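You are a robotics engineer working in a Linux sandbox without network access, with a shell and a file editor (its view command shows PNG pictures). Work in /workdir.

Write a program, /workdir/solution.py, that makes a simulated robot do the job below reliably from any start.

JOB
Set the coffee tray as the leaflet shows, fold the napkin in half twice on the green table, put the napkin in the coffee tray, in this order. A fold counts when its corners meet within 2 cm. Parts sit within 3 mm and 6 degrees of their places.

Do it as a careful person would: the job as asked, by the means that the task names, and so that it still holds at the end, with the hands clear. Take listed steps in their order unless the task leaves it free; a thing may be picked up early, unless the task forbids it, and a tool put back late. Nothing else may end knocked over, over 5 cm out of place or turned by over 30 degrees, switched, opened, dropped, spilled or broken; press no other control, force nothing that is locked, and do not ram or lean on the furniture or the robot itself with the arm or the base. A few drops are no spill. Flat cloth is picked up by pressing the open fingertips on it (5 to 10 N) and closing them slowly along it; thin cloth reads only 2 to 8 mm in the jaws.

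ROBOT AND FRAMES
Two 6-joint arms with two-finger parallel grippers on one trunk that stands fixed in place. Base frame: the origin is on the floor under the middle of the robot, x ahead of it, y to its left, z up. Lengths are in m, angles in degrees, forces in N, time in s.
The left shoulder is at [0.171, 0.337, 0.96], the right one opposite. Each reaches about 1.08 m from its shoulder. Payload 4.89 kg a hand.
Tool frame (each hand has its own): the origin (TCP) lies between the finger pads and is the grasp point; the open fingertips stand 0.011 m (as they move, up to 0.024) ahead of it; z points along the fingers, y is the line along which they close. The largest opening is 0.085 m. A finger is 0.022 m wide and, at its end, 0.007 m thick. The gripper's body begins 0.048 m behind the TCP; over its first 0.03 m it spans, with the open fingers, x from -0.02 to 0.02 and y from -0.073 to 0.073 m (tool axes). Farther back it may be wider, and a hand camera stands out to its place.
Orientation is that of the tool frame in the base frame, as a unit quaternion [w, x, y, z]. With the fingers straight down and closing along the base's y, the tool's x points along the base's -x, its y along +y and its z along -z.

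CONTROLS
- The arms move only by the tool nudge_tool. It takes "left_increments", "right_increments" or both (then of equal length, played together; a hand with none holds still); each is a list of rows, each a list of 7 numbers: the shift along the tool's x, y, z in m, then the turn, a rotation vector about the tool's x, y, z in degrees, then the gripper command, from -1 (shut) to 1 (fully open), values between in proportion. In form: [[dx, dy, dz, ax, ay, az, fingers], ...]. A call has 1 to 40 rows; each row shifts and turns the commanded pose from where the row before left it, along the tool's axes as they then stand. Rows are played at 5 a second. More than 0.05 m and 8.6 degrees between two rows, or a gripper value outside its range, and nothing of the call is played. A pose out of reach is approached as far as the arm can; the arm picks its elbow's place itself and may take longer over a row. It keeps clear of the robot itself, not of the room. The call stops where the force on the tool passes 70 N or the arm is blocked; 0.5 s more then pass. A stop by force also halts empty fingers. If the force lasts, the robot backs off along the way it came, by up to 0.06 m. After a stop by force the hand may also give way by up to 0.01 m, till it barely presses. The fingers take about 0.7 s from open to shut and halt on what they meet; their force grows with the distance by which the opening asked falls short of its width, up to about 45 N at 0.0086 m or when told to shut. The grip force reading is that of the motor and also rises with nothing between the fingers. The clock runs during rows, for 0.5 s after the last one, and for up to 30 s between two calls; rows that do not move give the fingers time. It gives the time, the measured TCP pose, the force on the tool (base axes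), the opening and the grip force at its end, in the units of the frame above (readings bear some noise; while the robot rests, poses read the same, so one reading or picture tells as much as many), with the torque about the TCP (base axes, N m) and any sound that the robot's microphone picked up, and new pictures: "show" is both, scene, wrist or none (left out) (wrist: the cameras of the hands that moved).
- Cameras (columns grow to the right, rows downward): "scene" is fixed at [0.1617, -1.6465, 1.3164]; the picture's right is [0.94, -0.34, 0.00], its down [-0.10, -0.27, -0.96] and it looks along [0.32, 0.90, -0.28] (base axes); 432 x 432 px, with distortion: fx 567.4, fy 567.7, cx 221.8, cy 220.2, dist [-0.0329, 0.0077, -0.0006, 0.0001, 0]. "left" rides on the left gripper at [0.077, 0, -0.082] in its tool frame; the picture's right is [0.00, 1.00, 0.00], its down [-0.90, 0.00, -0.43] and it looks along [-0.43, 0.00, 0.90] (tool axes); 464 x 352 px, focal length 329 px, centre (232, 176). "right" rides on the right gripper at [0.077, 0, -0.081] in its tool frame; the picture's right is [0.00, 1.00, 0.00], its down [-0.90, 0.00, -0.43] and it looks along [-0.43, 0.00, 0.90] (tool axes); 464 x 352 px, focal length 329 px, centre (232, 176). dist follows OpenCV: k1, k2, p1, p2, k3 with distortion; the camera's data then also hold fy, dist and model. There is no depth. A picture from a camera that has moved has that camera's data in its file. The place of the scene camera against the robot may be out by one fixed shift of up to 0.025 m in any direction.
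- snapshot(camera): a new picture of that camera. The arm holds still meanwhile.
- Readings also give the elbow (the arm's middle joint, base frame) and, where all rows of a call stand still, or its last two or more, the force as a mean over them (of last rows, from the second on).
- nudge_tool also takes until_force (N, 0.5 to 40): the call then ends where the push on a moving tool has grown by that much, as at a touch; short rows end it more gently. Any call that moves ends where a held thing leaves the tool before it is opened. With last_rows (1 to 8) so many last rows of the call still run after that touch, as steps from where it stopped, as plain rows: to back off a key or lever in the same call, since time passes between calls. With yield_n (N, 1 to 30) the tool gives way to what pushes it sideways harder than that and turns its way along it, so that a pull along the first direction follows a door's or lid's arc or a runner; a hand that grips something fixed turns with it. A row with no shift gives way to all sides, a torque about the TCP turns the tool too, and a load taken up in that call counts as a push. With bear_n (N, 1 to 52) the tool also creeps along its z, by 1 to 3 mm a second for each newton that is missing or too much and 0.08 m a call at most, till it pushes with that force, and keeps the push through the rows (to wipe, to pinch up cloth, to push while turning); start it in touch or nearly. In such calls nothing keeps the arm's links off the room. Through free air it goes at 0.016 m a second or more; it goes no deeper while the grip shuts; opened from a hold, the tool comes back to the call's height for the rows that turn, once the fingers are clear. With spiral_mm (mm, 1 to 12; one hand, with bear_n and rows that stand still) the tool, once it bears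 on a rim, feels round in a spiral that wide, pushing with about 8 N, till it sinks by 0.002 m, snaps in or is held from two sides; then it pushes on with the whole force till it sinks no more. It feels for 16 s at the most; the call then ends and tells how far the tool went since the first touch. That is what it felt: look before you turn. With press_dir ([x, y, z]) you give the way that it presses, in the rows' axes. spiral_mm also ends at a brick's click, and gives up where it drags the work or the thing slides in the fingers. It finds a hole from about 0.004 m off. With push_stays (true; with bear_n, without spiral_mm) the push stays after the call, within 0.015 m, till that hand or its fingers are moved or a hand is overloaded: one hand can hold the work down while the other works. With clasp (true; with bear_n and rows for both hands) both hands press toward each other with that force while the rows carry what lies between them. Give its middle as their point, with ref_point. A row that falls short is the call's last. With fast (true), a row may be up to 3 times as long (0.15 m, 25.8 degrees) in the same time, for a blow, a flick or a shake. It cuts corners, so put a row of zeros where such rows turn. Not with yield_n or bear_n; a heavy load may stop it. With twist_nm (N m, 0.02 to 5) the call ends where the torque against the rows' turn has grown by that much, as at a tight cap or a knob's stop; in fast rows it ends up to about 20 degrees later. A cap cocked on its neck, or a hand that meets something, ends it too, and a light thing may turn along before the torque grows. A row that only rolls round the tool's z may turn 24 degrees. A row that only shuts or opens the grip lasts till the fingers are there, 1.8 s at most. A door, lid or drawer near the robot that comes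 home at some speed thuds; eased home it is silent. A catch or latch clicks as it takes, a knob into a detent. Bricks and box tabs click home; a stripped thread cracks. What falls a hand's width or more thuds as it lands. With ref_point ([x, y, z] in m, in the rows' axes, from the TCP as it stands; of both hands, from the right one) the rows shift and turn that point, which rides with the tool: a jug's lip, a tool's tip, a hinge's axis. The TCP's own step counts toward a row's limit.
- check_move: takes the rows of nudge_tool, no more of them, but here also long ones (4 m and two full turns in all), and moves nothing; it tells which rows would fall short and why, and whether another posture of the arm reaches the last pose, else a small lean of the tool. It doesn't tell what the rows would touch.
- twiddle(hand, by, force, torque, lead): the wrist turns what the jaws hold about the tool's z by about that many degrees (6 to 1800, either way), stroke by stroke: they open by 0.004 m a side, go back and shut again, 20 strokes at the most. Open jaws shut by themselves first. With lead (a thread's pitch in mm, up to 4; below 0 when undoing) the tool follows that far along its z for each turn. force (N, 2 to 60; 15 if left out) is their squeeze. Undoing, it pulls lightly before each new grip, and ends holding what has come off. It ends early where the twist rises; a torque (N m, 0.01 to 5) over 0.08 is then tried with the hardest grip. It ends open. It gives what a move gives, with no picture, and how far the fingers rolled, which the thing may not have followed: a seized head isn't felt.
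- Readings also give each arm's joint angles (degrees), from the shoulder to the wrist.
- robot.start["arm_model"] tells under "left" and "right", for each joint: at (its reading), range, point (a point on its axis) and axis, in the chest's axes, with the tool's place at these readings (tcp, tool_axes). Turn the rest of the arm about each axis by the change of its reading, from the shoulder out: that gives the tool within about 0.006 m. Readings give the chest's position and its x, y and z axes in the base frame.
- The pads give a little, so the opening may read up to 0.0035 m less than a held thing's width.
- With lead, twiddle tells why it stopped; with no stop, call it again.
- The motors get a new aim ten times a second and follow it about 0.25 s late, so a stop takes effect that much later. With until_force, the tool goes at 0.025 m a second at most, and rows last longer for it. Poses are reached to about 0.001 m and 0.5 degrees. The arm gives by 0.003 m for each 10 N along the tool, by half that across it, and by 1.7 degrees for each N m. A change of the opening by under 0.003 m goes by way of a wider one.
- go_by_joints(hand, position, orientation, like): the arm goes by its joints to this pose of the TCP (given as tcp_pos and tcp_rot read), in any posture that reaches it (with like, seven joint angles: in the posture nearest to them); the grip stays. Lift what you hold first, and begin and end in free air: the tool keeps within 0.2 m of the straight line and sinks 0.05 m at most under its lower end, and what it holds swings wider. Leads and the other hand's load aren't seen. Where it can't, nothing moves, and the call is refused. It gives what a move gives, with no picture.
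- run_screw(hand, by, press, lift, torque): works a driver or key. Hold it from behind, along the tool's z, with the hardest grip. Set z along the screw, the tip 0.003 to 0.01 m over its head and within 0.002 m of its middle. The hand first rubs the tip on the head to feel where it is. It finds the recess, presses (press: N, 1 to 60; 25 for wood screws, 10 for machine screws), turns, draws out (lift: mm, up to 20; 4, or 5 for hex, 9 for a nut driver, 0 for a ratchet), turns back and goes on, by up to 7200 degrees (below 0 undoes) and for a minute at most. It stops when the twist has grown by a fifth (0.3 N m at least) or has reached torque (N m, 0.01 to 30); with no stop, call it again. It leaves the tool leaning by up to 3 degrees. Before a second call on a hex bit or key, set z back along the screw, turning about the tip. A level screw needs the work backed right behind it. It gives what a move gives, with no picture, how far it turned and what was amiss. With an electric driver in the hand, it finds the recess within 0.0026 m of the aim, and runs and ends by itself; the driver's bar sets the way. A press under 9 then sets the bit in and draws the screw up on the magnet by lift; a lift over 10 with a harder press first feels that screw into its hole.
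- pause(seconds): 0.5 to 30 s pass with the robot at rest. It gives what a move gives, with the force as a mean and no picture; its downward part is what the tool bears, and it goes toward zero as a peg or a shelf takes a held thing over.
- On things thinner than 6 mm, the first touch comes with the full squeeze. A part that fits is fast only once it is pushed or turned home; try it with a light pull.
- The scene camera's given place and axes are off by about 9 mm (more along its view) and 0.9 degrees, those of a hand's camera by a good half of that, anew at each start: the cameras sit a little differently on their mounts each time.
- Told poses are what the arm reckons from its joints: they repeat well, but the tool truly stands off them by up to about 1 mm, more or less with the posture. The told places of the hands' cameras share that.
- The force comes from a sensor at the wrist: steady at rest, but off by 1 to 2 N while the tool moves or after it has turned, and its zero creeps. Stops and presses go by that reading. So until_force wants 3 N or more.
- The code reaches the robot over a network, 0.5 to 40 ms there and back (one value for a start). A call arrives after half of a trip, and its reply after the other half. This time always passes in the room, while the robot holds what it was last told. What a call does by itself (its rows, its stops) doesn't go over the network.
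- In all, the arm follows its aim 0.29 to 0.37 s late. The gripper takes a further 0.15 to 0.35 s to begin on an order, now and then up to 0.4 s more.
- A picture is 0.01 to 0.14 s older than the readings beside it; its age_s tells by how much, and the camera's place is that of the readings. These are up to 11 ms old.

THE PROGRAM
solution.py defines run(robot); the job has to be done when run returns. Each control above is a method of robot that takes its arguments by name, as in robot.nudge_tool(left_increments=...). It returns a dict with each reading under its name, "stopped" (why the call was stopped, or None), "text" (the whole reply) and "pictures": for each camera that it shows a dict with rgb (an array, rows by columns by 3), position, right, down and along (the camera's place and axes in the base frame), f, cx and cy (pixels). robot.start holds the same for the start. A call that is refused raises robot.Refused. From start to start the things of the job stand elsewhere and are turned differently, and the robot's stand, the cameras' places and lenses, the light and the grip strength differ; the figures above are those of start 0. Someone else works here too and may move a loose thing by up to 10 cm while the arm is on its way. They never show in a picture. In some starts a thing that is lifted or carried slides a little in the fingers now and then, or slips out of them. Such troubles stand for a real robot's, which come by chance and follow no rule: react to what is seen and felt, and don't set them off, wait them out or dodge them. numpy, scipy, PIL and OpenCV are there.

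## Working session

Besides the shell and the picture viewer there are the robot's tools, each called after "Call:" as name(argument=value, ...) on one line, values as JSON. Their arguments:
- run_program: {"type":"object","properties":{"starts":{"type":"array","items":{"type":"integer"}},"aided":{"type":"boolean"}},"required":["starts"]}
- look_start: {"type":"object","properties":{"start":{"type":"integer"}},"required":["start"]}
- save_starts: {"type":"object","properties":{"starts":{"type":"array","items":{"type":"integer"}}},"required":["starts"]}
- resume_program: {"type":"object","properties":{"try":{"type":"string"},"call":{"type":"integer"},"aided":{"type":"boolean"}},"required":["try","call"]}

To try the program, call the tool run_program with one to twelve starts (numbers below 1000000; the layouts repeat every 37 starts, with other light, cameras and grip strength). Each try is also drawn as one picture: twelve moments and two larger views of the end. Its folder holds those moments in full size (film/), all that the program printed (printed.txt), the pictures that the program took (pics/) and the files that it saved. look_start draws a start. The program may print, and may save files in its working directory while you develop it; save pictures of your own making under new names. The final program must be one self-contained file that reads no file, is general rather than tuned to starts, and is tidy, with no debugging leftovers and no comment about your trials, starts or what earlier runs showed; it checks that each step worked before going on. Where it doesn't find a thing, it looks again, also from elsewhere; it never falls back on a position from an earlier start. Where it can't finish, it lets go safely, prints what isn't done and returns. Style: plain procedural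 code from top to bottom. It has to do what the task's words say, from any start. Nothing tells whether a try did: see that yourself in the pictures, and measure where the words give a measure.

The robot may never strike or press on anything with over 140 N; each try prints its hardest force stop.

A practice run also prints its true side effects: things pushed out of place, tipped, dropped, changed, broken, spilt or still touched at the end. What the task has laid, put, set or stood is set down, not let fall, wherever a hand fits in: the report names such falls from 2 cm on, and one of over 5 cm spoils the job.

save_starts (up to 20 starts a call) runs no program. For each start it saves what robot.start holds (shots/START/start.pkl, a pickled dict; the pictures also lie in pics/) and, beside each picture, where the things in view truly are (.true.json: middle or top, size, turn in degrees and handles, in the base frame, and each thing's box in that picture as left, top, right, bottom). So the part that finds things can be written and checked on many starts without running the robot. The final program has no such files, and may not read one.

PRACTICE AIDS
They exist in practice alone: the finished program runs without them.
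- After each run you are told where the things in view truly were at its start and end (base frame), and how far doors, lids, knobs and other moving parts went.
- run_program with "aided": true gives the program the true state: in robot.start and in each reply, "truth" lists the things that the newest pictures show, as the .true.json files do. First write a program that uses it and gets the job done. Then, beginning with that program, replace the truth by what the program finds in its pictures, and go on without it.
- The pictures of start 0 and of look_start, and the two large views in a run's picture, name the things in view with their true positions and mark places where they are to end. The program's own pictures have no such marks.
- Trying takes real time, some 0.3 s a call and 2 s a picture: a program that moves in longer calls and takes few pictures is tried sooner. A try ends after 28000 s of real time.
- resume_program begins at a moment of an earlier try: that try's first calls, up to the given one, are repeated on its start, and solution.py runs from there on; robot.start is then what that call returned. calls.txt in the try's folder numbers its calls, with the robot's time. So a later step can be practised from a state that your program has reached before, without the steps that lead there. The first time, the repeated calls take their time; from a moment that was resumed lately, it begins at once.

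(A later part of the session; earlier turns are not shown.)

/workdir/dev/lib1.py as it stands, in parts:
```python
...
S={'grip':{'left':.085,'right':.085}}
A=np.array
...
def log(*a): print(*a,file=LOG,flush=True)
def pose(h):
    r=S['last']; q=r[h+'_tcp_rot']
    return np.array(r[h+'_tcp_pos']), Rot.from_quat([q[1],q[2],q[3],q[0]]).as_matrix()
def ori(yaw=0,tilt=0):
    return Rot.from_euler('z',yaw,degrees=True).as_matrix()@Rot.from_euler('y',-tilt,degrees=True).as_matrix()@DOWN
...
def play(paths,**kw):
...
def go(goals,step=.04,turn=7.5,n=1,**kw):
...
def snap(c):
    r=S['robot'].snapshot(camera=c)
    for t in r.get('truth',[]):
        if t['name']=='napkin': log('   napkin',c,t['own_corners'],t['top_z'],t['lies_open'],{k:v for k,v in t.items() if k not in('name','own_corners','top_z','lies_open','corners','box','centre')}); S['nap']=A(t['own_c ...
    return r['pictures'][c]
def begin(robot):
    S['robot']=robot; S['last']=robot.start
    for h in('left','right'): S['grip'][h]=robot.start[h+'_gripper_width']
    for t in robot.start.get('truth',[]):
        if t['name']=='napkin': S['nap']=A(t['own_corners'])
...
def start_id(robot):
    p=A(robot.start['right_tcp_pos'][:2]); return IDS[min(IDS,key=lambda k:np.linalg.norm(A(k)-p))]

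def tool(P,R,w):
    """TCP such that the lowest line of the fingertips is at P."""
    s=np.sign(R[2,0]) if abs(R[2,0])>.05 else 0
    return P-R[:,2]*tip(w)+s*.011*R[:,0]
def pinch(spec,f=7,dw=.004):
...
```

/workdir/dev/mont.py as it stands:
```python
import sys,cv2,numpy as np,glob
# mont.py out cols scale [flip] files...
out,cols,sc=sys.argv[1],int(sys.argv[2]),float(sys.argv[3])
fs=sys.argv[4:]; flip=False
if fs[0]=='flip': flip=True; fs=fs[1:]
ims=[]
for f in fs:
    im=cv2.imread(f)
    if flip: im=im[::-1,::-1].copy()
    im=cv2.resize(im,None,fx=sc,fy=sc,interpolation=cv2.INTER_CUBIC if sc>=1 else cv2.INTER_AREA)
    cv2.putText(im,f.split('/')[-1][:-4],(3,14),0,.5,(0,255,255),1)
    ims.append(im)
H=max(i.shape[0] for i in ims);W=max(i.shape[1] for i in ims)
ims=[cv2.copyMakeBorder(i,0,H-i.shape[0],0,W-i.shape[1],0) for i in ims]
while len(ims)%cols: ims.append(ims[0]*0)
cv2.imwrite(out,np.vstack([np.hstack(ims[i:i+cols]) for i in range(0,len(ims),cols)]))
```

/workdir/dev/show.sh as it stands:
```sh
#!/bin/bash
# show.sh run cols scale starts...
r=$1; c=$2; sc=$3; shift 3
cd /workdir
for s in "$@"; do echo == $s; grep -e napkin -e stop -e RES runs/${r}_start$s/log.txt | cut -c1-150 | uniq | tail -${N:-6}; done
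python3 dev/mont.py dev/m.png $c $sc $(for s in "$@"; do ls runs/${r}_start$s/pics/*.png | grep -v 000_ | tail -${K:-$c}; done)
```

Call:
run_program(starts=[6,11,15,27,30,4], aided=true)

```text
start 6: the program ran to its end; ended at 19 s after 13 calls; force stops 0; side effects: none; picture: runs/009_start6/film.png
truly, at the start (base frame, m): coffee beaker middle [0.766, 0.453, 0.768], turned -93.0 degrees; coffee beaker middle [0.768, 0.21, 0.768], turned 80.0 degrees; coffee beaker middle [0.66, 0.215, 0.768], turned -172.0 degrees; sugar pot middle [0.944, 0.26, 0.763], turned -73.0 degrees; sugar pot lid middle [0.642, 0.415, 0.755], turned 172.0 degrees; milk carafe middle [0.821, 0.334, 0.783], turned 144.0 degrees; napkin middle [0.758, -0.018, 0.74], its own corners [[0.598, 0.136, 0.741], [0.604, -0.167, 0.741], [0.908, -0.166, 0.741], [0.902, 0.137, 0.741]], 100% lying open; green table top [0.935, -0.02, 0.74], turned -90.0 degrees; coffee tray top [0.791, -0.361, 0.746], turned -90.0 degrees; coffee tray middle [0.76, -0.33, 0.749], turned -90.0 degrees
truly, at the end (base frame, m): coffee beaker middle [0.766, 0.453, 0.768], turned -93.0 degrees; coffee beaker middle [0.768, 0.21, 0.768], turned 80.0 degrees; coffee beaker middle [0.66, 0.215, 0.768], turned -172.0 degrees; sugar pot middle [0.944, 0.26, 0.763], turned -73.0 degrees; sugar pot lid middle [0.642, 0.415, 0.755], turned 172.0 degrees; milk carafe middle [0.821, 0.334, 0.783], turned 144.0 degrees; napkin middle [0.759, -0.015, 0.74], its own corners [[0.599, 0.137, 0.741], [0.608, -0.166, 0.741], [0.91, -0.157, 0.741], [0.899, 0.138, 0.741]], 100% lying open; green table top [0.935, -0.02, 0.74], turned -90.0 degrees; coffee tray top [0.791, -0.361, 0.746], turned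 -90.0 degrees; coffee tray middle [0.76, -0.33, 0.749], turned -90.0 degrees

start 11: the program ran to its end; ended at 16 s after 13 calls; force stops 0; side effects: none; picture: runs/009_start11/film.png
truly, at the start (base frame, m): coffee beaker middle [0.64, 0.257, 0.768], turned 98.0 degrees; coffee beaker middle [0.613, 0.377, 0.768], turned 143.0 degrees; coffee beaker middle [0.704, 0.511, 0.768], turned -69.0 degrees; sugar pot middle [0.798, 0.389, 0.763], turned -154.0 degrees; sugar pot lid middle [0.809, 0.523, 0.755], turned -113.0 degrees; milk carafe middle [0.743, 0.266, 0.783], turned 41.0 degrees; napkin middle [0.746, 0.03, 0.74], its own corners [[0.585, 0.182, 0.741], [0.594, -0.12, 0.741], [0.897, -0.116, 0.741], [0.888, 0.186, 0.741]], 100% lying open; green table top [0.935, 0.03, 0.74], turned -90.0 degrees; coffee tray top [0.791, -0.311, 0.746], turned -90.0 degrees; coffee tray middle [0.76, -0.28, 0.749], turned -90.0 degrees
truly, at the end (base frame, m): coffee beaker middle [0.64, 0.257, 0.768], turned 98.0 degrees; coffee beaker middle [0.613, 0.377, 0.768], turned 143.0 degrees; coffee beaker middle [0.704, 0.511, 0.768], turned -69.0 degrees; sugar pot middle [0.798, 0.389, 0.763], turned -154.0 degrees; sugar pot lid middle [0.809, 0.523, 0.755], turned -113.0 degrees; milk carafe middle [0.743, 0.266, 0.783], turned 41.0 degrees; napkin middle [0.756, 0.026, 0.741], its own corners [[0.6, 0.182, 0.741], [0.608, -0.121, 0.741], [0.899, -0.101, 0.742], [0.899, 0.166, 0.741]], 98% lying open; coffee tray middle [0.76, -0.28, 0.749], turned -90.0 degrees

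start 15: the program ran to its end; ended at 20 s after 13 calls; force stops 0; side effects: none; picture: runs/009_start15/film.png
truly, at the start (base frame, m): coffee beaker middle [0.759, 0.24, 0.768], turned -17.0 degrees; coffee beaker middle [0.628, 0.317, 0.768], turned 89.0 degrees; coffee beaker middle [0.709, 0.477, 0.768], turned -53.0 degrees; sugar pot middle [1.004, 0.287, 0.763], turned 30.0 degrees; sugar pot lid middle [0.64, 0.219, 0.755], turned -126.0 degrees; milk carafe middle [0.743, 0.387, 0.783], turned -102.0 degrees; napkin middle [0.765, 0.018, 0.74], its own corners [[0.607, 0.173, 0.741], [0.61, -0.129, 0.741], [0.914, -0.131, 0.741], [0.91, 0.171, 0.741]], 100% lying open; green table top [0.935, -0.02, 0.74], turned -90.0 degrees; coffee tray middle [0.76, -0.33, 0.749], turned -90.0 degrees
truly, at the end (base frame, m): coffee beaker middle [0.759, 0.24, 0.768], turned -17.0 degrees; coffee beaker middle [0.709, 0.477, 0.768], turned -53.0 degrees; sugar pot middle [1.004, 0.287, 0.763], turned 30.0 degrees; sugar pot lid middle [0.64, 0.219, 0.755], turned -126.0 degrees; napkin middle [0.771, 0.019, 0.74], its own corners [[0.614, 0.174, 0.741], [0.617, -0.128, 0.741], [0.917, -0.129, 0.741], [0.913, 0.17, 0.741]], 100% lying open; green table top [0.935, -0.02, 0.74], turned -90.0 degrees; coffee tray middle [0.76, -0.33, 0.749], turned -90.0 degrees

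start 27: the program ran to its end; ended at 21 s after 13 calls; force stops 0; side effects: none; picture: runs/009_start27/film.png
truly, at the start (base frame, m): coffee beaker middle [0.646, 0.304, 0.768], turned 40.0 degrees; coffee beaker middle [0.578, 0.2, 0.768], turned -154.0 degrees; coffee beaker middle [0.846, 0.221, 0.768], turned -107.0 degrees; sugar pot middle [0.906, 0.362, 0.763], turned -23.0 degrees; sugar pot lid middle [0.811, 0.364, 0.755], turned 43.0 degrees; milk carafe middle [0.696, 0.195, 0.783], turned 172.0 degrees; napkin middle [0.759, 0.014, 0.74], its own corners [[0.592, 0.159, 0.741], [0.613, -0.142, 0.741], [0.917, -0.126, 0.741], [0.895, 0.176, 0.741]], 100% lying open; green table top [0.935, -0.02, 0.74], turned -90.0 degrees; coffee tray middle [0.76, -0.33, 0.749], turned -90.0 degrees
truly, at the end (base frame, m): coffee beaker middle [0.646, 0.304, 0.768], turned 40.0 degrees; coffee beaker middle [0.578, 0.2, 0.768], turned -154.0 degrees; coffee beaker middle [0.846, 0.221, 0.768], turned -107.0 degrees; sugar pot middle [0.906, 0.362, 0.763], turned -23.0 degrees; sugar pot lid middle [0.811, 0.364, 0.755], turned 43.0 degrees; milk carafe middle [0.696, 0.195, 0.783], turned 172.0 degrees; napkin middle [0.68, 0.009, 0.744], its own corners [[0.595, 0.155, 0.741], [0.633, -0.145, 0.741], [0.644, -0.11, 0.77], [0.633, 0.139, 0.743]], 47% lying open; coffee tray top [0.791, -0.361, 0.746], turned -90.0 degrees; coffee tray middle [0.76, -0.33, 0.749], turned -90.0 degrees

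start 30: the program ran to its end; ended at 21 s after 13 calls; force stops 0; side effects: none; picture: runs/009_start30/film.png
truly, at the start (base frame, m): coffee beaker middle [0.91, 0.222, 0.768], turned -49.0 degrees; coffee beaker middle [0.748, 0.183, 0.768], turned -102.0 degrees; coffee beaker middle [0.844, 0.427, 0.768], turned -161.0 degrees; sugar pot middle [0.65, 0.198, 0.763], turned 167.0 degrees; sugar pot lid middle [0.638, 0.301, 0.755], turned -105.0 degrees; milk carafe middle [0.765, 0.283, 0.783], turned 110.0 degrees; napkin middle [0.76, -0.06, 0.74], its own corners [[0.594, 0.087, 0.741], [0.612, -0.214, 0.741], [0.916, -0.202, 0.741], [0.898, 0.1, 0.741]], 100% lying open; green table top [0.935, -0.07, 0.74], turned -90.0 degrees; coffee tray top [0.791, -0.411, 0.746], turned -90.0 degrees; coffee tray middle [0.76, -0.38, 0.749], turned -90.0 degrees
truly, at the end (base frame, m): coffee beaker middle [0.91, 0.222, 0.768], turned -49.0 degrees; coffee beaker middle [0.748, 0.183, 0.768], turned -102.0 degrees; coffee beaker middle [0.844, 0.427, 0.768], turned -161.0 degrees; sugar pot middle [0.65, 0.198, 0.763], turned 167.0 degrees; sugar pot lid middle [0.638, 0.301, 0.755], turned -105.0 degrees; milk carafe middle [0.765, 0.283, 0.783], turned 110.0 degrees; napkin middle [0.762, -0.06, 0.74], its own corners [[0.597, 0.086, 0.741], [0.618, -0.216, 0.741], [0.911, -0.2, 0.741], [0.897, 0.097, 0.741]], 100% lying open; green table top [0.935, -0.07, 0.74], turned -90.0 degrees; coffee tray top [0.791, -0.411, 0.746], turned -90.0 degrees; coffee tray middle [0.76, -0.38, 0.749], turned -90.0 degrees

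start 4: the program ran to its end; ended at 19 s after 13 calls; force stops 0; side effects: none; picture: runs/009_start4/film.png
truly, at the start (base frame, m): coffee beaker middle [0.879, 0.397, 0.768], turned 55.0 degrees; coffee beaker middle [0.665, 0.362, 0.768], turned -83.0 degrees; coffee beaker middle [0.697, 0.251, 0.768], turned -93.0 degrees; sugar pot middle [0.786, 0.253, 0.763], turned 154.0 degrees; sugar pot lid middle [0.724, 0.571, 0.755], turned 120.0 degrees; milk carafe middle [0.725, 0.436, 0.783], turned -12.0 degrees; napkin middle [0.768, 0.038, 0.74], its own corners [[0.599, 0.182, 0.741], [0.624, -0.12, 0.741], [0.927, -0.1, 0.741], [0.902, 0.201, 0.741]], 100% lying open; coffee tray top [0.791, -0.311, 0.746], turned -90.0 degrees; coffee tray middle [0.76, -0.28, 0.749], turned -90.0 degrees
truly, at the end (base frame, m): coffee beaker middle [0.665, 0.362, 0.768], turned -83.0 degrees; coffee beaker middle [0.697, 0.251, 0.768], turned -93.0 degrees; sugar pot middle [0.786, 0.253, 0.763], turned 154.0 degrees; sugar pot lid middle [0.724, 0.571, 0.755], turned 120.0 degrees; milk carafe middle [0.725, 0.436, 0.783], turned -12.0 degrees; napkin middle [0.771, 0.043, 0.74], its own corners [[0.601, 0.185, 0.741], [0.63, -0.116, 0.741], [0.93, -0.092, 0.741], [0.904, 0.204, 0.741]], 100% lying open; coffee tray top [0.791, -0.311, 0.746], turned -90.0 degrees; coffee tray middle [0.76, -0.28, 0.749], turned -90.0 degrees
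```

```bash
cd /workdir; N=4 dev/show.sh 009 5 .7 6 11 15 27 30 4
```

```text
== 6
   napkin right [[0.599, 0.137, 0.741], [0.608, -0.166, 0.741], [0.91, -0.157, 0.741], [0.899, 0.138, 0.741]] 0.742 1.0 {}
   napkin left [[0.599, 0.137, 0.741], [0.608, -0.166, 0.741], [0.91, -0.157, 0.741], [0.899, 0.138, 0.741]] 0.742 1.0 {}
   napkin right [[0.599, 0.137, 0.741], [0.608, -0.166, 0.741], [0.91, -0.157, 0.741], [0.899, 0.138, 0.741]] 0.742 1.0 {}
RES [300.   1.   0.] [302.   9.   0.]
== 11
   napkin right [[0.6, 0.182, 0.741], [0.608, -0.121, 0.741], [0.889, -0.088, 0.742], [0.899, 0.166, 0.741]] 0.771 0.97 {}
   napkin left [[0.6, 0.182, 0.741], [0.608, -0.121, 0.741], [0.889, -0.086, 0.742], [0.899, 0.166, 0.741]] 0.77 0.97 {}
   napkin right [[0.6, 0.182, 0.741], [0.608, -0.121, 0.741], [0.899, -0.101, 0.742], [0.899, 0.166, 0.741]] 0.762 0.98 {}
RES [299. -16.   0.] [291.  20.   1.]
== 15
   napkin right [[0.614, 0.174, 0.741], [0.617, -0.128, 0.741], [0.917, -0.129, 0.741], [0.913, 0.17, 0.741]] 0.742 1.0 {}
   napkin left [[0.614, 0.174, 0.741], [0.617, -0.128, 0.741], [0.917, -0.129, 0.741], [0.913, 0.17, 0.741]] 0.742 1.0 {}
   napkin right [[0.614, 0.174, 0.741], [0.617, -0.128, 0.741], [0.917, -0.129, 0.741], [0.913, 0.17, 0.741]] 0.742 1.0 {}
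RES [299.  -4.   0.] [300.  -1.   0.]
== 27
   napkin right [[0.595, 0.155, 0.741], [0.633, -0.145, 0.741], [0.645, -0.109, 0.753], [0.626, 0.129, 0.753]] 0.771 0.46 {}
   napkin left [[0.595, 0.155, 0.741], [0.633, -0.145, 0.741], [0.645, -0.109, 0.753], [0.626, 0.129, 0.753]] 0.771 0.46 {}
   napkin right [[0.595, 0.155, 0.741], [0.633, -0.145, 0.741], [0.644, -0.11, 0.77], [0.633, 0.139, 0.743]] 0.773 0.47 {}
RES [ 38. -16.   2.] [11. 35. 29.]
== 30
   napkin right [[0.597, 0.086, 0.741], [0.618, -0.216, 0.741], [0.911, -0.2, 0.741], [0.897, 0.097, 0.741]] 0.743 1.0 {}
   napkin left [[0.597, 0.086, 0.741], [0.618, -0.216, 0.741], [0.911, -0.2, 0.741], [0.897, 0.097, 0.741]] 0.743 1.0 {}
   napkin right [[0.597, 0.086, 0.741], [0.618, -0.216, 0.741], [0.911, -0.2, 0.741], [0.897, 0.097, 0.741]] 0.743 1.0 {}
RES [300.  11.   0.] [293.  16.   0.]
== 4
   napkin right [[0.601, 0.185, 0.741], [0.63, -0.116, 0.741], [0.93, -0.092, 0.741], [0.904, 0.204, 0.741]] 0.742 1.0 {}
   napkin left [[0.601, 0.185, 0.741], [0.63, -0.116, 0.741], [0.93, -0.092, 0.741], [0.904, 0.204, 0.741]] 0.742 1.0 {}
   napkin right [[0.601, 0.185, 0.741], [0.63, -0.116, 0.741], [0.93, -0.092, 0.741], [0.904, 0.204, 0.741]] 0.742 1.0 {}
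RES [303.  19.   0.] [300.  24.   0.]
```

View /workdir/dev/m.png

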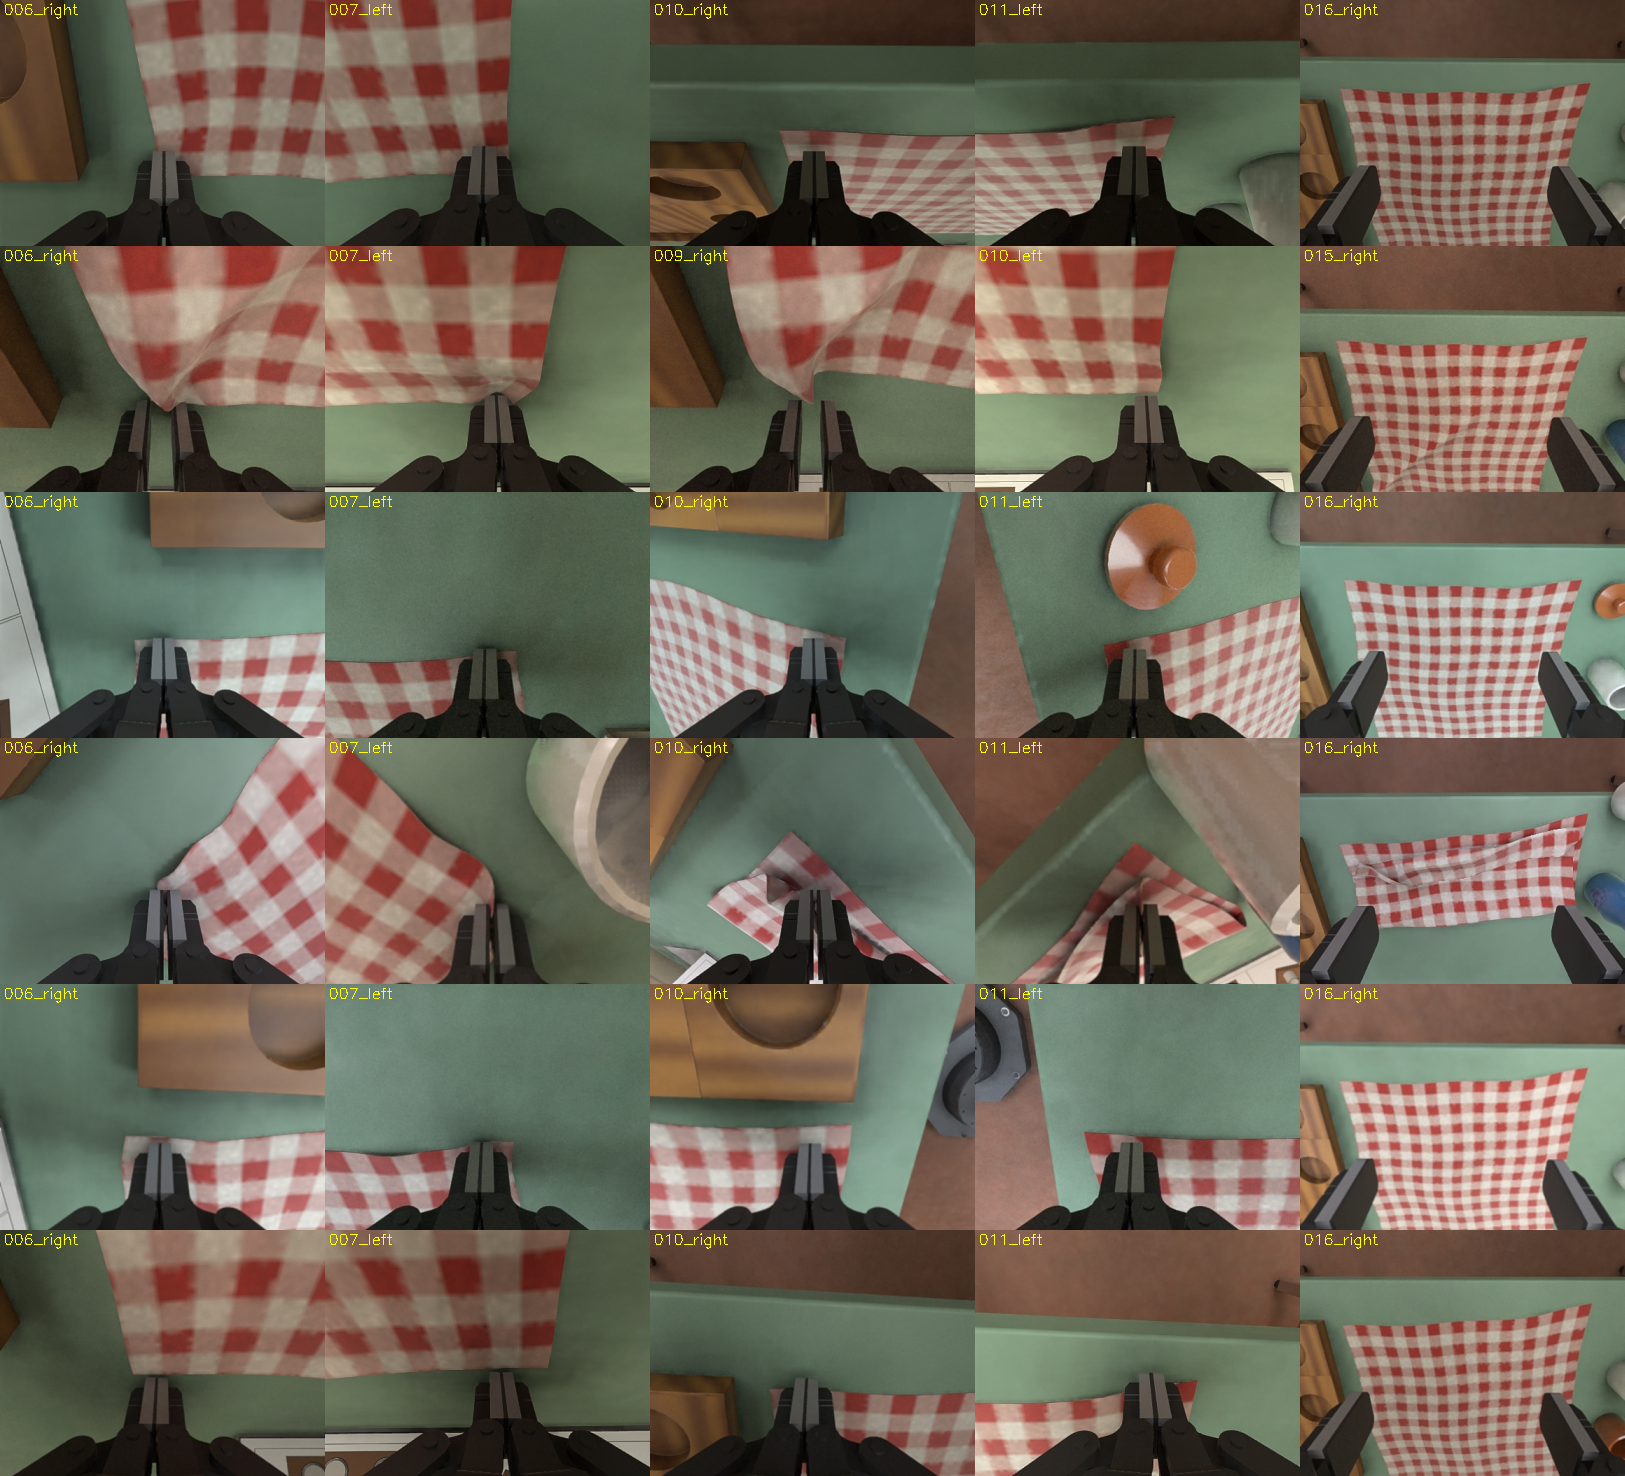

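```bash
cd /workdir; cat >> dev/lib1.py <<'E'
def lean(d,t):
    """rotation that leans the hand toward direction d by t degrees"""
    return Rot.from_rotvec(np.cross([0,0,1],d)*np.radians(t)).as_matrix()
def laydown(ends,Rs,d,H,tilt,run=.17,zend=.752,n=18):
    def at(h,t):
        R=lean(d,tilt*t)@Rs[h]; P=A(ends[h],float)-d*run*(1-t); P[2]=zend+(.74+H-zend)*(1-t)
        return tool(P,R,0),R,0
    go({h:at(h,0) for h in ends},step=.02)
    go({h:at(h,0) for h in ends},n=3)
    play({h:[at(h,t) for t in np.arange(1,n+1)/n] for h in ends})
E
cat dev/lib1.py > solution.py; cat >> solution.py <<'E'
def run(robot):
    begin(robot)
    NL,NR,FR,FL=S['nap']
    s=start_id(robot)
    u=(FL+FR-NL-NR); u/=np.linalg.norm(u); v=A([-u[1],u[0],0]); yaw=np.degrees(np.arctan2(u[1],u[0]))
    w,ins,tilt,w2={5:(.06,.015,35,.06),11:(.085,.015,35,.085),15:(.07,.025,0,.07),9:(.06,.012,20,.085)}[s]
    spec={'left':((NL+FL)/2-v*ins,ori(yaw-90),w,None),'right':((NR+FR)/2+v*ins,ori(yaw+90),w,None)}
    spec={'left':((NL+FL)/2-v*ins,ori(yaw+90),w,None),'right':((NR+FR)/2+v*ins,ori(yaw-90),w,None)}
    pinch(spec,dw=.005)
    snap('right')
    H=.17-w/2
    go({h:(tool(spec[h][0]+[0,0,H],spec[h][1],0),None,0) for h in spec},step=.015)
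    snap('scene')
    ends={h:spec[h][0]-u*.10 for h in spec}
    laydown(ends,{h:spec[h][1] for h in spec},-u,H,tilt)
    snap('right')
    go({h:(None,None,.025) for h in spec},n=1)
    go({h:(pose(h)[0]+[-.04,0,.05],None,None) for h in spec},step=.015)
    go({h:(pose(h)[0]+[0,0,.1],None,None) for h in spec})
    N=(NL+NR)/2
    go({'right':([N[0]+.04,N[1],.93],ori(),.085),'left':([.6,.45,1.0],ori(),.085)})
    snap('right')
    c=S['nap']; log('RES',(c[3]-c[0])*1000,(c[2]-c[1])*1000)
    a,b=(c[0]+c[3])/2,(c[1]+c[2])/2; v=(a-b)*[1,1,0]; v/=np.linalg.norm(v); u=A([v[1],-v[0],0]); yaw=np.degrees(np.arctan2(u[1],u[0]))
    P=(a+b)/2-u*.073
    spec={'right':(P,ori(yaw),w2,None)}
    pinch(spec,dw=.005)
    snap('right')
    H=.17-w2/2
    go({h:(tool(spec[h][0]+[0,0,H],spec[h][1],0),None,0) for h in spec},step=.015)
    snap('scene')
    laydown({'right':P-v*.06},{'right':spec['right'][1]},-v,H,35)
    snap('right')
    go({h:(None,None,.025) for h in spec},n=1)
    go({h:(pose(h)[0]+[0,-.04,.05],None,None) for h in spec},step=.015)
    go({'right':([P[0]-.02,P[1],.9],ori(),.085)})
    snap('right')
    c=S['nap']; log('RES',((c-c.mean(0))*1000).round().tolist())
E
```

```text
(no output)
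```

Call:
run_program(starts=[5,11,15,9], aided=true)

```text
start 5: the program ran to its end; ended at 59 s after 31 calls; force stops 0; side effects: none; picture: runs/010_start5/film.png
truly, at the start (base frame, m): coffee beaker middle [0.716, 0.305, 0.768], turned 140.0 degrees; coffee beaker middle [0.683, 0.422, 0.768], turned 45.0 degrees; coffee beaker middle [0.925, 0.299, 0.768], turned -42.0 degrees; sugar pot middle [0.803, 0.244, 0.763], turned 65.0 degrees; sugar pot lid middle [0.844, 0.389, 0.755], turned -82.0 degrees; milk carafe middle [0.691, 0.541, 0.783], turned 127.0 degrees; napkin middle [0.805, 0.057, 0.74], its own corners [[0.657, 0.222, 0.741], [0.641, -0.08, 0.741], [0.944, -0.101, 0.741], [0.959, 0.201, 0.741]], 100% lying open; green table top [0.935, 0.03, 0.74], turned -90.0 degrees; coffee tray top [0.791, -0.311, 0.746], turned -90.0 degrees; coffee tray middle [0.76, -0.28, 0.749], turned -90.0 degrees
truly, at the end (base frame, m): coffee beaker middle [0.716, 0.305, 0.768], turned 140.0 degrees; coffee beaker middle [0.683, 0.422, 0.768], turned 45.0 degrees; coffee beaker middle [0.925, 0.299, 0.768], turned -42.0 degrees; sugar pot middle [0.803, 0.244, 0.763], turned 65.0 degrees; sugar pot lid middle [0.844, 0.389, 0.755], turned -82.0 degrees; milk carafe middle [0.691, 0.541, 0.783], turned 127.0 degrees; napkin middle [0.759, 0.056, 0.745], its own corners [[0.829, 0.138, 0.741], [0.827, 0.129, 0.741], [0.84, 0.114, 0.741], [0.824, 0.122, 0.744]], 27% lying open; green table top [0.935, 0.03, 0.74], turned -90.0 degrees; coffee tray middle [0.76, -0.28, 0.749], turned -90.0 degrees; leaflet middle [1.158, 0.065, 0.873], turned -94.0 degrees

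start 11: the program ran to its end; ended at 56 s after 31 calls; force stops 0; side effects: none; picture: runs/010_start11/film.png
truly, at the start (base frame, m): coffee beaker middle [0.64, 0.257, 0.768], turned 98.0 degrees; coffee beaker middle [0.613, 0.377, 0.768], turned 143.0 degrees; coffee beaker middle [0.704, 0.511, 0.768], turned -69.0 degrees; sugar pot middle [0.798, 0.389, 0.763], turned -154.0 degrees; sugar pot lid middle [0.809, 0.523, 0.755], turned -113.0 degrees; milk carafe middle [0.743, 0.266, 0.783], turned 41.0 degrees; napkin middle [0.746, 0.03, 0.74], its own corners [[0.585, 0.182, 0.741], [0.594, -0.12, 0.741], [0.897, -0.116, 0.741], [0.888, 0.186, 0.741]], 100% lying open; green table top [0.935, 0.03, 0.74], turned -90.0 degrees; coffee tray top [0.791, -0.311, 0.746], turned -90.0 degrees; coffee tray middle [0.76, -0.28, 0.749], turned -90.0 degrees
truly, at the end (base frame, m): coffee beaker middle [0.64, 0.257, 0.768], turned 98.0 degrees; coffee beaker middle [0.613, 0.377, 0.768], turned 143.0 degrees; coffee beaker middle [0.704, 0.511, 0.768], turned -69.0 degrees; sugar pot middle [0.798, 0.389, 0.763], turned -154.0 degrees; sugar pot lid middle [0.809, 0.523, 0.755], turned -113.0 degrees; milk carafe middle [0.743, 0.266, 0.783], turned 41.0 degrees; napkin middle [0.702, 0.035, 0.751], its own corners [[0.572, 0.063, 0.741], [0.615, 0.08, 0.741], [0.71, -0.061, 0.741], [0.771, 0.161, 0.741]], 40% lying open; coffee tray middle [0.76, -0.28, 0.749], turned -90.0 degrees

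start 15: the program ran to its end; ended at 72 s after 31 calls; force stops 0; side effects: none; picture: runs/010_start15/film.png
truly, at the start (base frame, m): coffee beaker middle [0.759, 0.24, 0.768], turned -17.0 degrees; coffee beaker middle [0.628, 0.317, 0.768], turned 89.0 degrees; coffee beaker middle [0.709, 0.477, 0.768], turned -53.0 degrees; sugar pot middle [1.004, 0.287, 0.763], turned 30.0 degrees; sugar pot lid middle [0.64, 0.219, 0.755], turned -126.0 degrees; milk carafe middle [0.743, 0.387, 0.783], turned -102.0 degrees; napkin middle [0.765, 0.018, 0.74], its own corners [[0.607, 0.173, 0.741], [0.61, -0.129, 0.741], [0.914, -0.131, 0.741], [0.91, 0.171, 0.741]], 100% lying open; green table top [0.935, -0.02, 0.74], turned -90.0 degrees; coffee tray middle [0.76, -0.33, 0.749], turned -90.0 degrees
truly, at the end (base frame, m): coffee beaker middle [0.759, 0.24, 0.768], turned -17.0 degrees; coffee beaker middle [0.628, 0.317, 0.768], turned 89.0 degrees; coffee beaker middle [0.709, 0.477, 0.768], turned -53.0 degrees; sugar pot middle [1.004, 0.287, 0.763], turned 30.0 degrees; sugar pot lid middle [0.64, 0.219, 0.755], turned -126.0 degrees; milk carafe middle [0.743, 0.387, 0.783], turned -102.0 degrees; napkin middle [0.712, 0.025, 0.752], its own corners [[0.767, 0.097, 0.751], [0.793, 0.089, 0.759], [0.784, 0.08, 0.741], [0.793, 0.059, 0.748]], 25% lying open; green table top [0.935, -0.02, 0.74], turned -90.0 degrees; coffee tray top [0.791, -0.361, 0.746], turned -90.0 degrees; coffee tray middle [0.76, -0.33, 0.749], turned -90.0 degrees; leaflet middle [1.059, -0.103, 0.873], turned -91.0 degrees

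start 9: the program ran to its end; ended at 63 s after 31 calls; force stops 0; side effects: none; picture: runs/010_start9/film.png
truly, at the start (base frame, m): coffee beaker middle [0.642, 0.37, 0.768], turned -168.0 degrees; coffee beaker middle [0.714, 0.285, 0.768], turned 173.0 degrees; coffee beaker middle [0.733, 0.206, 0.768], turned 114.0 degrees; sugar pot middle [0.854, 0.248, 0.763], turned 171.0 degrees; sugar pot lid middle [0.765, 0.455, 0.755], turned 45.0 degrees; milk carafe middle [0.869, 0.414, 0.783], turned -48.0 degrees; napkin middle [0.786, 0.004, 0.74], its own corners [[0.622, 0.154, 0.741], [0.636, -0.148, 0.741], [0.94, -0.14, 0.741], [0.926, 0.162, 0.741]], 100% lying open; green table top [0.935, -0.02, 0.74], turned -90.0 degrees; coffee tray top [0.791, -0.361, 0.746], turned -90.0 degrees; coffee tray middle [0.76, -0.33, 0.749], turned -90.0 degrees
truly, at the end (base frame, m): coffee beaker middle [0.642, 0.37, 0.768], turned -168.0 degrees; coffee beaker middle [0.714, 0.285, 0.768], turned 173.0 degrees; coffee beaker middle [0.733, 0.206, 0.768], turned 114.0 degrees; sugar pot middle [0.854, 0.248, 0.763], turned 171.0 degrees; sugar pot lid middle [0.765, 0.455, 0.755], turned 45.0 degrees; milk carafe middle [0.869, 0.414, 0.783], turned -48.0 degrees; napkin middle [0.736, -0.011, 0.747], its own corners [[0.804, 0.082, 0.741], [0.787, 0.056, 0.742], [0.791, 0.059, 0.741], [0.81, 0.066, 0.741]], 30% lying open; green table top [0.935, -0.02, 0.74], turned -90.0 degrees; coffee tray top [0.791, -0.361, 0.746], turned -90.0 degrees; coffee tray middle [0.76, -0.33, 0.749], turned -90.0 degrees; leaflet middle [1.083, 0.137, 0.873], turned -84.0 degrees
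```

```bash
cd /workdir; N=11 K=8 dev/show.sh 010 8 .52 5 11 15 9
```

```text
== 5
   napkin right [[0.683, 0.221, 0.741], [0.667, -0.081, 0.741], [0.923, -0.099, 0.741], [0.935, 0.203, 0.741]] 0.759 0.88 {}
   napkin scene [[0.794, 0.216, 0.746], [0.794, -0.087, 0.743], [0.796, -0.092, 0.744], [0.819, 0.209, 0.75]] 0.893 0.11 {}
   napkin right [[0.838, 0.216, 0.741], [0.823, -0.086, 0.741], [0.824, -0.091, 0.741], [0.835, 0.211, 0.742]] 0.766 0.53 {}
   napkin right [[0.838, 0.216, 0.741], [0.823, -0.086, 0.741], [0.824, -0.091, 0.741], [0.835, 0.211, 0.742]] 0.759 0.54 {}
RES [-3. -5.  1.] [ 1. -5.  0.]
   napkin right [[0.839, 0.191, 0.741], [0.828, -0.059, 0.741], [0.829, -0.061, 0.742], [0.838, 0.179, 0.742]] 0.782 0.42 {}
   napkin scene [[0.821, 0.101, 0.745], [0.829, 0.069, 0.747], [0.841, 0.053, 0.759], [0.814, 0.098, 0.76]] 0.906 0.1 {}
   napkin right [[0.829, 0.138, 0.741], [0.827, 0.129, 0.741], [0.84, 0.114, 0.741], [0.824, 0.121, 0.744]] 0.784 0.26 {}
   napkin right [[0.829, 0.138, 0.741], [0.827, 0.129, 0.741], [0.84, 0.114, 0.741], [0.824, 0.122, 0.744]] 0.773 0.27 {}
RES [[-1.0, 12.0, -1.0], [-3.0, 3.0, -1.0], [10.0, -12.0, -1.0], [-6.0, -4.0, 2.0]]
== 11
stopped stopped in row 7 (right hand): the held thing left the tool; the commanded pose is now the measured one
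   napkin right [[0.603, 0.184, 0.741], [0.611, -0.119, 0.741], [0.88, -0.117, 0.741], [0.871, 0.186, 0.741]] 0.76 0.92 {}
   napkin scene [[0.604, 0.184, 0.741], [0.612, -0.118, 0.741], [0.862, -0.125, 0.741], [0.874, 0.178, 0.741]] 0.755 0.9 {}
   napkin right [[0.604, 0.184, 0.741], [0.612, -0.118, 0.741], [0.862, -0.125, 0.741], [0.874, 0.178, 0.741]] 0.755 0.9 {}
RES [270.  -6.   0.] [250.  -7.   0.]
   napkin right [[0.598, 0.14, 0.741], [0.595, -0.063, 0.741], [0.85, -0.123, 0.741], [0.867, 0.178, 0.741]] 0.765 0.79 {}
   napkin scene [[0.595, 0.062, 0.764], [0.608, 0.03, 0.754], [0.761, -0.108, 0.741], [0.786, 0.163, 0.741]] 0.888 0.42 {}
   napkin right [[0.574, 0.063, 0.741], [0.616, 0.079, 0.741], [0.71, -0.061, 0.741], [0.771, 0.161, 0.741]] 0.787 0.4 {}
   napkin right [[0.572, 0.063, 0.741], [0.615, 0.08, 0.741], [0.71, -0.061, 0.741], [0.771, 0.161, 0.741]] 0.785 0.4 {}
RES [[-95.0, 2.0, 0.0], [-52.0, 19.0, 0.0], [43.0, -122.0, 0.0], [104.0, 100.0, 0.0]]
== 15
   napkin right [[0.647, 0.187, 0.741], [0.62, -0.115, 0.741], [0.874, -0.144, 0.741], [0.905, 0.157, 0.741]] 0.757 0.9 {}
   napkin scene [[0.742, 0.194, 0.764], [0.705, -0.098, 0.741], [0.774, -0.147, 0.758], [0.809, 0.15, 0.741]] 0.888 0.2 {}
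   napkin right [[0.764, 0.197, 0.741], [0.753, -0.071, 0.741], [0.773, -0.144, 0.741], [0.809, 0.153, 0.741]] 0.768 0.53 {}
   napkin right [[0.765, 0.197, 0.741], [0.753, -0.071, 0.741], [0.773, -0.144, 0.741], [0.809, 0.153, 0.741]] 0.758 0.55 {}
RES [ 44. -44.   0.] [ 20. -73.   0.]
   napkin right [[0.761, 0.169, 0.741], [0.765, -0.04, 0.741], [0.773, -0.115, 0.741], [0.801, 0.129, 0.741]] 0.792 0.44 {}
   napkin scene [[0.756, 0.039, 0.762], [0.786, 0.027, 0.769], [0.76, -0.034, 0.741], [0.759, 0.05, 0.782]] 0.907 0.14 {}
   napkin right [[0.769, 0.088, 0.754], [0.794, 0.082, 0.76], [0.784, 0.076, 0.741], [0.791, 0.052, 0.747]] 0.777 0.23 {}
   napkin right [[0.767, 0.097, 0.751], [0.793, 0.089, 0.759], [0.784, 0.08, 0.741], [0.793, 0.059, 0.748]] 0.777 0.25 {}
RES [[-17.0, 16.0, 1.0], [9.0, 8.0, 9.0], [-0.0, -1.0, -9.0], [9.0, -22.0, -2.0]]
== 9
   napkin right [[0.651, 0.157, 0.741], [0.661, -0.146, 0.741], [0.917, -0.142, 0.741], [0.905, 0.161, 0.741]] 0.758 0.87 {}
   napkin scene [[0.756, 0.161, 0.746], [0.79, -0.14, 0.744], [0.797, -0.146, 0.744], [0.78, 0.155, 0.748]] 0.893 0.11 {}
   napkin right [[0.796, 0.168, 0.741], [0.818, -0.134, 0.741], [0.819, -0.142, 0.741], [0.8, 0.16, 0.741]] 0.768 0.51 {}
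   napkin right [[0.796, 0.168, 0.741], [0.818, -0.134, 0.741], [0.819, -0.142, 0.741], [0.801, 0.16, 0.741]] 0.759 0.53 {}
RES [ 5. -8.  0.] [ 1. -8.  0.]
   napkin right [[0.798, 0.14, 0.741], [0.804, -0.098, 0.741], [0.804, -0.106, 0.741], [0.804, 0.127, 0.741]] 0.784 0.4 {}
   napkin scene [[0.807, 0.04, 0.741], [0.787, -0.015, 0.757], [0.792, -0.018, 0.748], [0.811, 0.027, 0.75]] 0.895 0.12 {}
   napkin right [[0.805, 0.082, 0.741], [0.786, 0.056, 0.742], [0.791, 0.059, 0.741], [0.81, 0.064, 0.741]] 0.779 0.28 {}
   napkin right [[0.804, 0.082, 0.741], [0.787, 0.056, 0.742], [0.791, 0.059, 0.741], [0.81, 0.066, 0.741]] 0.778 0.3 {}
RES [[6.0, 16.0, -0.0], [-11.0, -10.0, 1.0], [-7.0, -7.0, -0.0], [12.0, 0.0, -0.0]]
```

View /workdir/dev/m.png

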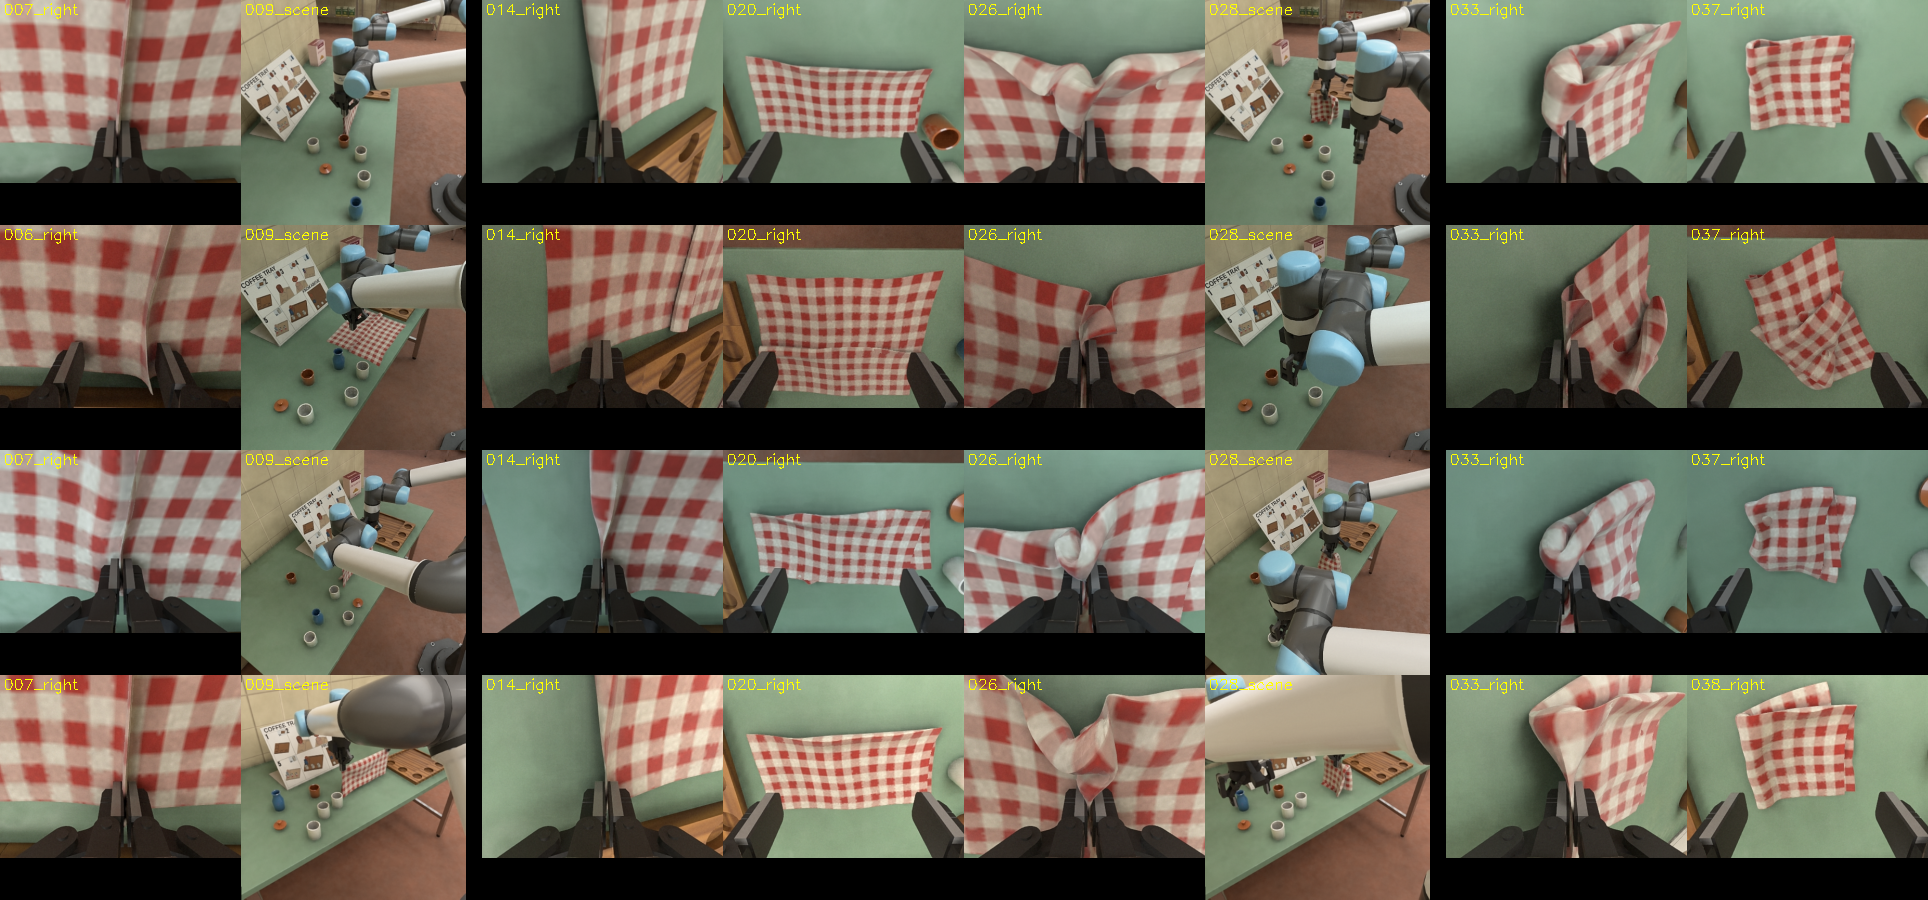

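```bash
cd /workdir; cat >> dev/lib1.py <<'E'
def settle(hs): return go({h:(None,None,None) for h in hs},n=1)
def pinch(spec,f=7,dw=.005,z0=.745,zup=.81):
    def at(h,w,z):
        P,R,w0,d=spec[h]; P=A([P[0],P[1],z])
        return tool(P-(0 if d is None else A(d)*w/2),R,w)
    go({h:(at(h,v[2],zup),v[1],v[2]) for h,v in spec.items()})
    settle(spec)
    go({h:(at(h,v[2],z0),v[1],v[2]) for h,v in spec.items()},step=.02)
    r0=settle(spec)
    r=go({h:(None,None,None) for h in spec},n=5,bear_n=f)
    for h in spec: log('RES press',h,pose(h)[1].T@(A(r[h+'_moment'])-r0[h+'_moment']),np.degrees(Rot.from_matrix(spec[h][1].T@pose(h)[1]).as_rotvec()),A(r[h+'_ft_force'])-r0[h+'_ft_force'])
    for k in range(4):
        ws={h:min(v[2],S['last'][h+'_gripper_width']) for h,v in spec.items()}
        n=max(1,int(max(ws.values())/dw+.3))
        paths={}
        for h,(P,R,w0,d) in spec.items():
            q,Q=pose(h); d=np.zeros(3) if d is None else A(d); w0=ws[h]
            paths[h]=[(q+d*w0/2*min(1,(i+1)/n),Q,w0*max(0,1-(i+1)/n)) for i in range(n+2)]
        r=play(paths,bear_n=f)
        if not r['stopped']: break
    log('RES width',[r[h+'_gripper_width'] for h in spec])
    return r
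def spread4():
    c=S['nap']; D=np.linalg.norm(c[:,None]-c[None],axis=2)
    log('RES4',round(D.max()*1000),((c-c.mean(0))*1000).round().tolist())
def frame(a,b):
    v=(a-b)*[1,1,0]; v/=np.linalg.norm(v); u=A([v[1],-v[0],0]); return u,v,np.degrees(np.arctan2(u[1],u[0]))
def fold1(w=.06,ins=.015,tilt=25,f=7,X=None,Y=None):
    NL,NR,FR,FL=S['nap']
    u,v,yaw=frame(NL+FL,NR+FR)
    spec={'left':((NL+FL)/2-v*ins,ori(yaw+90),w,None),'right':((NR+FR)/2+v*ins,ori(yaw-90),w,None)}
    pinch(spec,f=f)
    H=.17-w/2
    go({h:(tool(spec[h][0]+[0,0,H],spec[h][1],0),None,0) for h in spec},step=.02)
    half=np.linalg.norm(spec['left'][0]-spec['right'][0])/2
    ends={'left':A([X,Y+half,0]),'right':A([X,Y-half,0])}
    laydown(ends,{'left':ori(90),'right':ori(-90)},A([-1.,0,0]),H,tilt)
    go({h:(None,None,.025) for h in spec},n=1)
    go({h:(pose(h)[0]+[-.04,0,.05],None,None) for h in spec},step=.02)
    go({h:(pose(h)[0]+[0,0,.1],None,None) for h in spec})
    go({'right':([X+.0,Y,.93],ori(),.085),'left':([.6,Y+.35,.97],ori(),.085)})
    snap('right')
    c=S['nap']; log('RES1',(c[3]-c[0])*1000,(c[2]-c[1])*1000)
E
cat dev/lib1.py > solution.py; cat >> solution.py <<'E'
def run(robot):
    begin(robot)
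    s=start_id(robot)
    tr=A([t for t in robot.start['truth'] if t['name']=='coffee tray' and 'centre' in t][0]['centre'])
    sg,mode,f={5:(-1,'fold',7),11:(1,'perp',10),4:(1,'par',7),20:(-1,'centre',10),17:(1,'corner',10)}[s]
    Y=S['nap'][:,1].mean(); X=tr[0]-.175+.055
    fold1(X=X,Y=Y,f=f)
    c=S['nap']; a,b=(c[0]+c[3])/2,(c[1]+c[2])/2; u,v,yaw=frame(a,b); M=(a+b)/2
    w=.06
    spec={'left':(M-u*.018,ori(yaw),w,None),'right':(M-u*.135,ori(yaw,28),w,None)}
    go({'right':(tool(spec['right'][0]+[-.05,0,.15],ori(yaw,28),w),ori(yaw,28),w)})
    go({'left':(tool(spec['left'][0]+[0,0,.15],ori(yaw),w),ori(yaw),w)})
    pinch(spec,f=f,z0=.748)
    H=.17-w/2
    go({h:(tool(spec[h][0]+[0,0,H],spec[h][1],0),None,0) for h in spec},step=.02)
    snap('scene')
    laydown({h:spec[h][0]+sg*v*.05 for h in spec},{h:spec[h][1] for h in spec},sg*v,H,20,zend=.755)
    go({h:(None,None,.025) for h in spec},n=1)
    go({h:(pose(h)[0]+[0,.04*sg,.05],None,None) for h in spec},step=.02)
    go({h:(pose(h)[0]+[0,0,.1],None,None) for h in spec})
    go({'left':([.6,Y+.35,.97],ori(),.085)})
    go({'right':([X-.01,Y,.88],ori(),.085)})
    snap('right'); spread4()
    K=S['nap'].mean(0); K[2]=.741
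    C=K-u*.072+sg*v*.072
    T=tr+[.031,-.031,0]; e=A([0,-1.,0]); h='right'
    if mode=='fold': P,R,w,d=C-v*.04,ori(yaw),.06,None; end=T+e*.045; H=.14
    if mode=='perp': P,R,w,d=C-v*.005,ori(yaw),.06,v; end=T+e*.01; H=.11
    if mode=='par': P,R,w,d=C-v*.055,ori(yaw-90),.07,None; end=T+e*.055; H=.165
    if mode=='centre': P,R,w,d=C,ori(yaw),.085,None; end=T; H=.1
    if mode=='corner': P,R,w,d=K+(v-u)*.03,ori(yaw+45),.06,None; end=T+e*.045+[.045,0,0]; H=.2; e=A([1,-1.,0])/2**.5
    pinch({h:(P,R,w,d)},f=f,z0=.76)
    go({h:(tool(P+[0,0,.24],R,0),None,0)},step=.02)
    snap('scene')
    R=Rot.from_euler('z',-yaw,degrees=True).as_matrix()@R
    run_=0.0 if mode=='centre' else H
    go({h:(tool(A([*(end-e*run_)[:2],.98]),R,0),R,0)},step=.025)
    laydown({h:end},{h:R},e,H,20 if mode=='fold' else 0,run=run_,zend=.762 if mode=='fold' else .753)
    snap('right')
    if mode=='fold':
        go({h:(None,None,.025)},n=1)
    else:
        go({h:(None,None,None)},n=5,bear_n=4)
        q,Q=pose(h); d=np.zeros(3) if d is None else A([0,1.,0])
        play({h:[(q-d*w/2*t,Q,w*t) for t in np.arange(1,9)/8]},bear_n=4)
    go({h:(pose(h)[0]+[0,-.02*(mode=='fold'),.06],None,None)},step=.02)
    go({h:([T[0]-.08,T[1],.9],ori(),.085)})
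    snap('right'); spread4()
E
```

```text
(no output)
```

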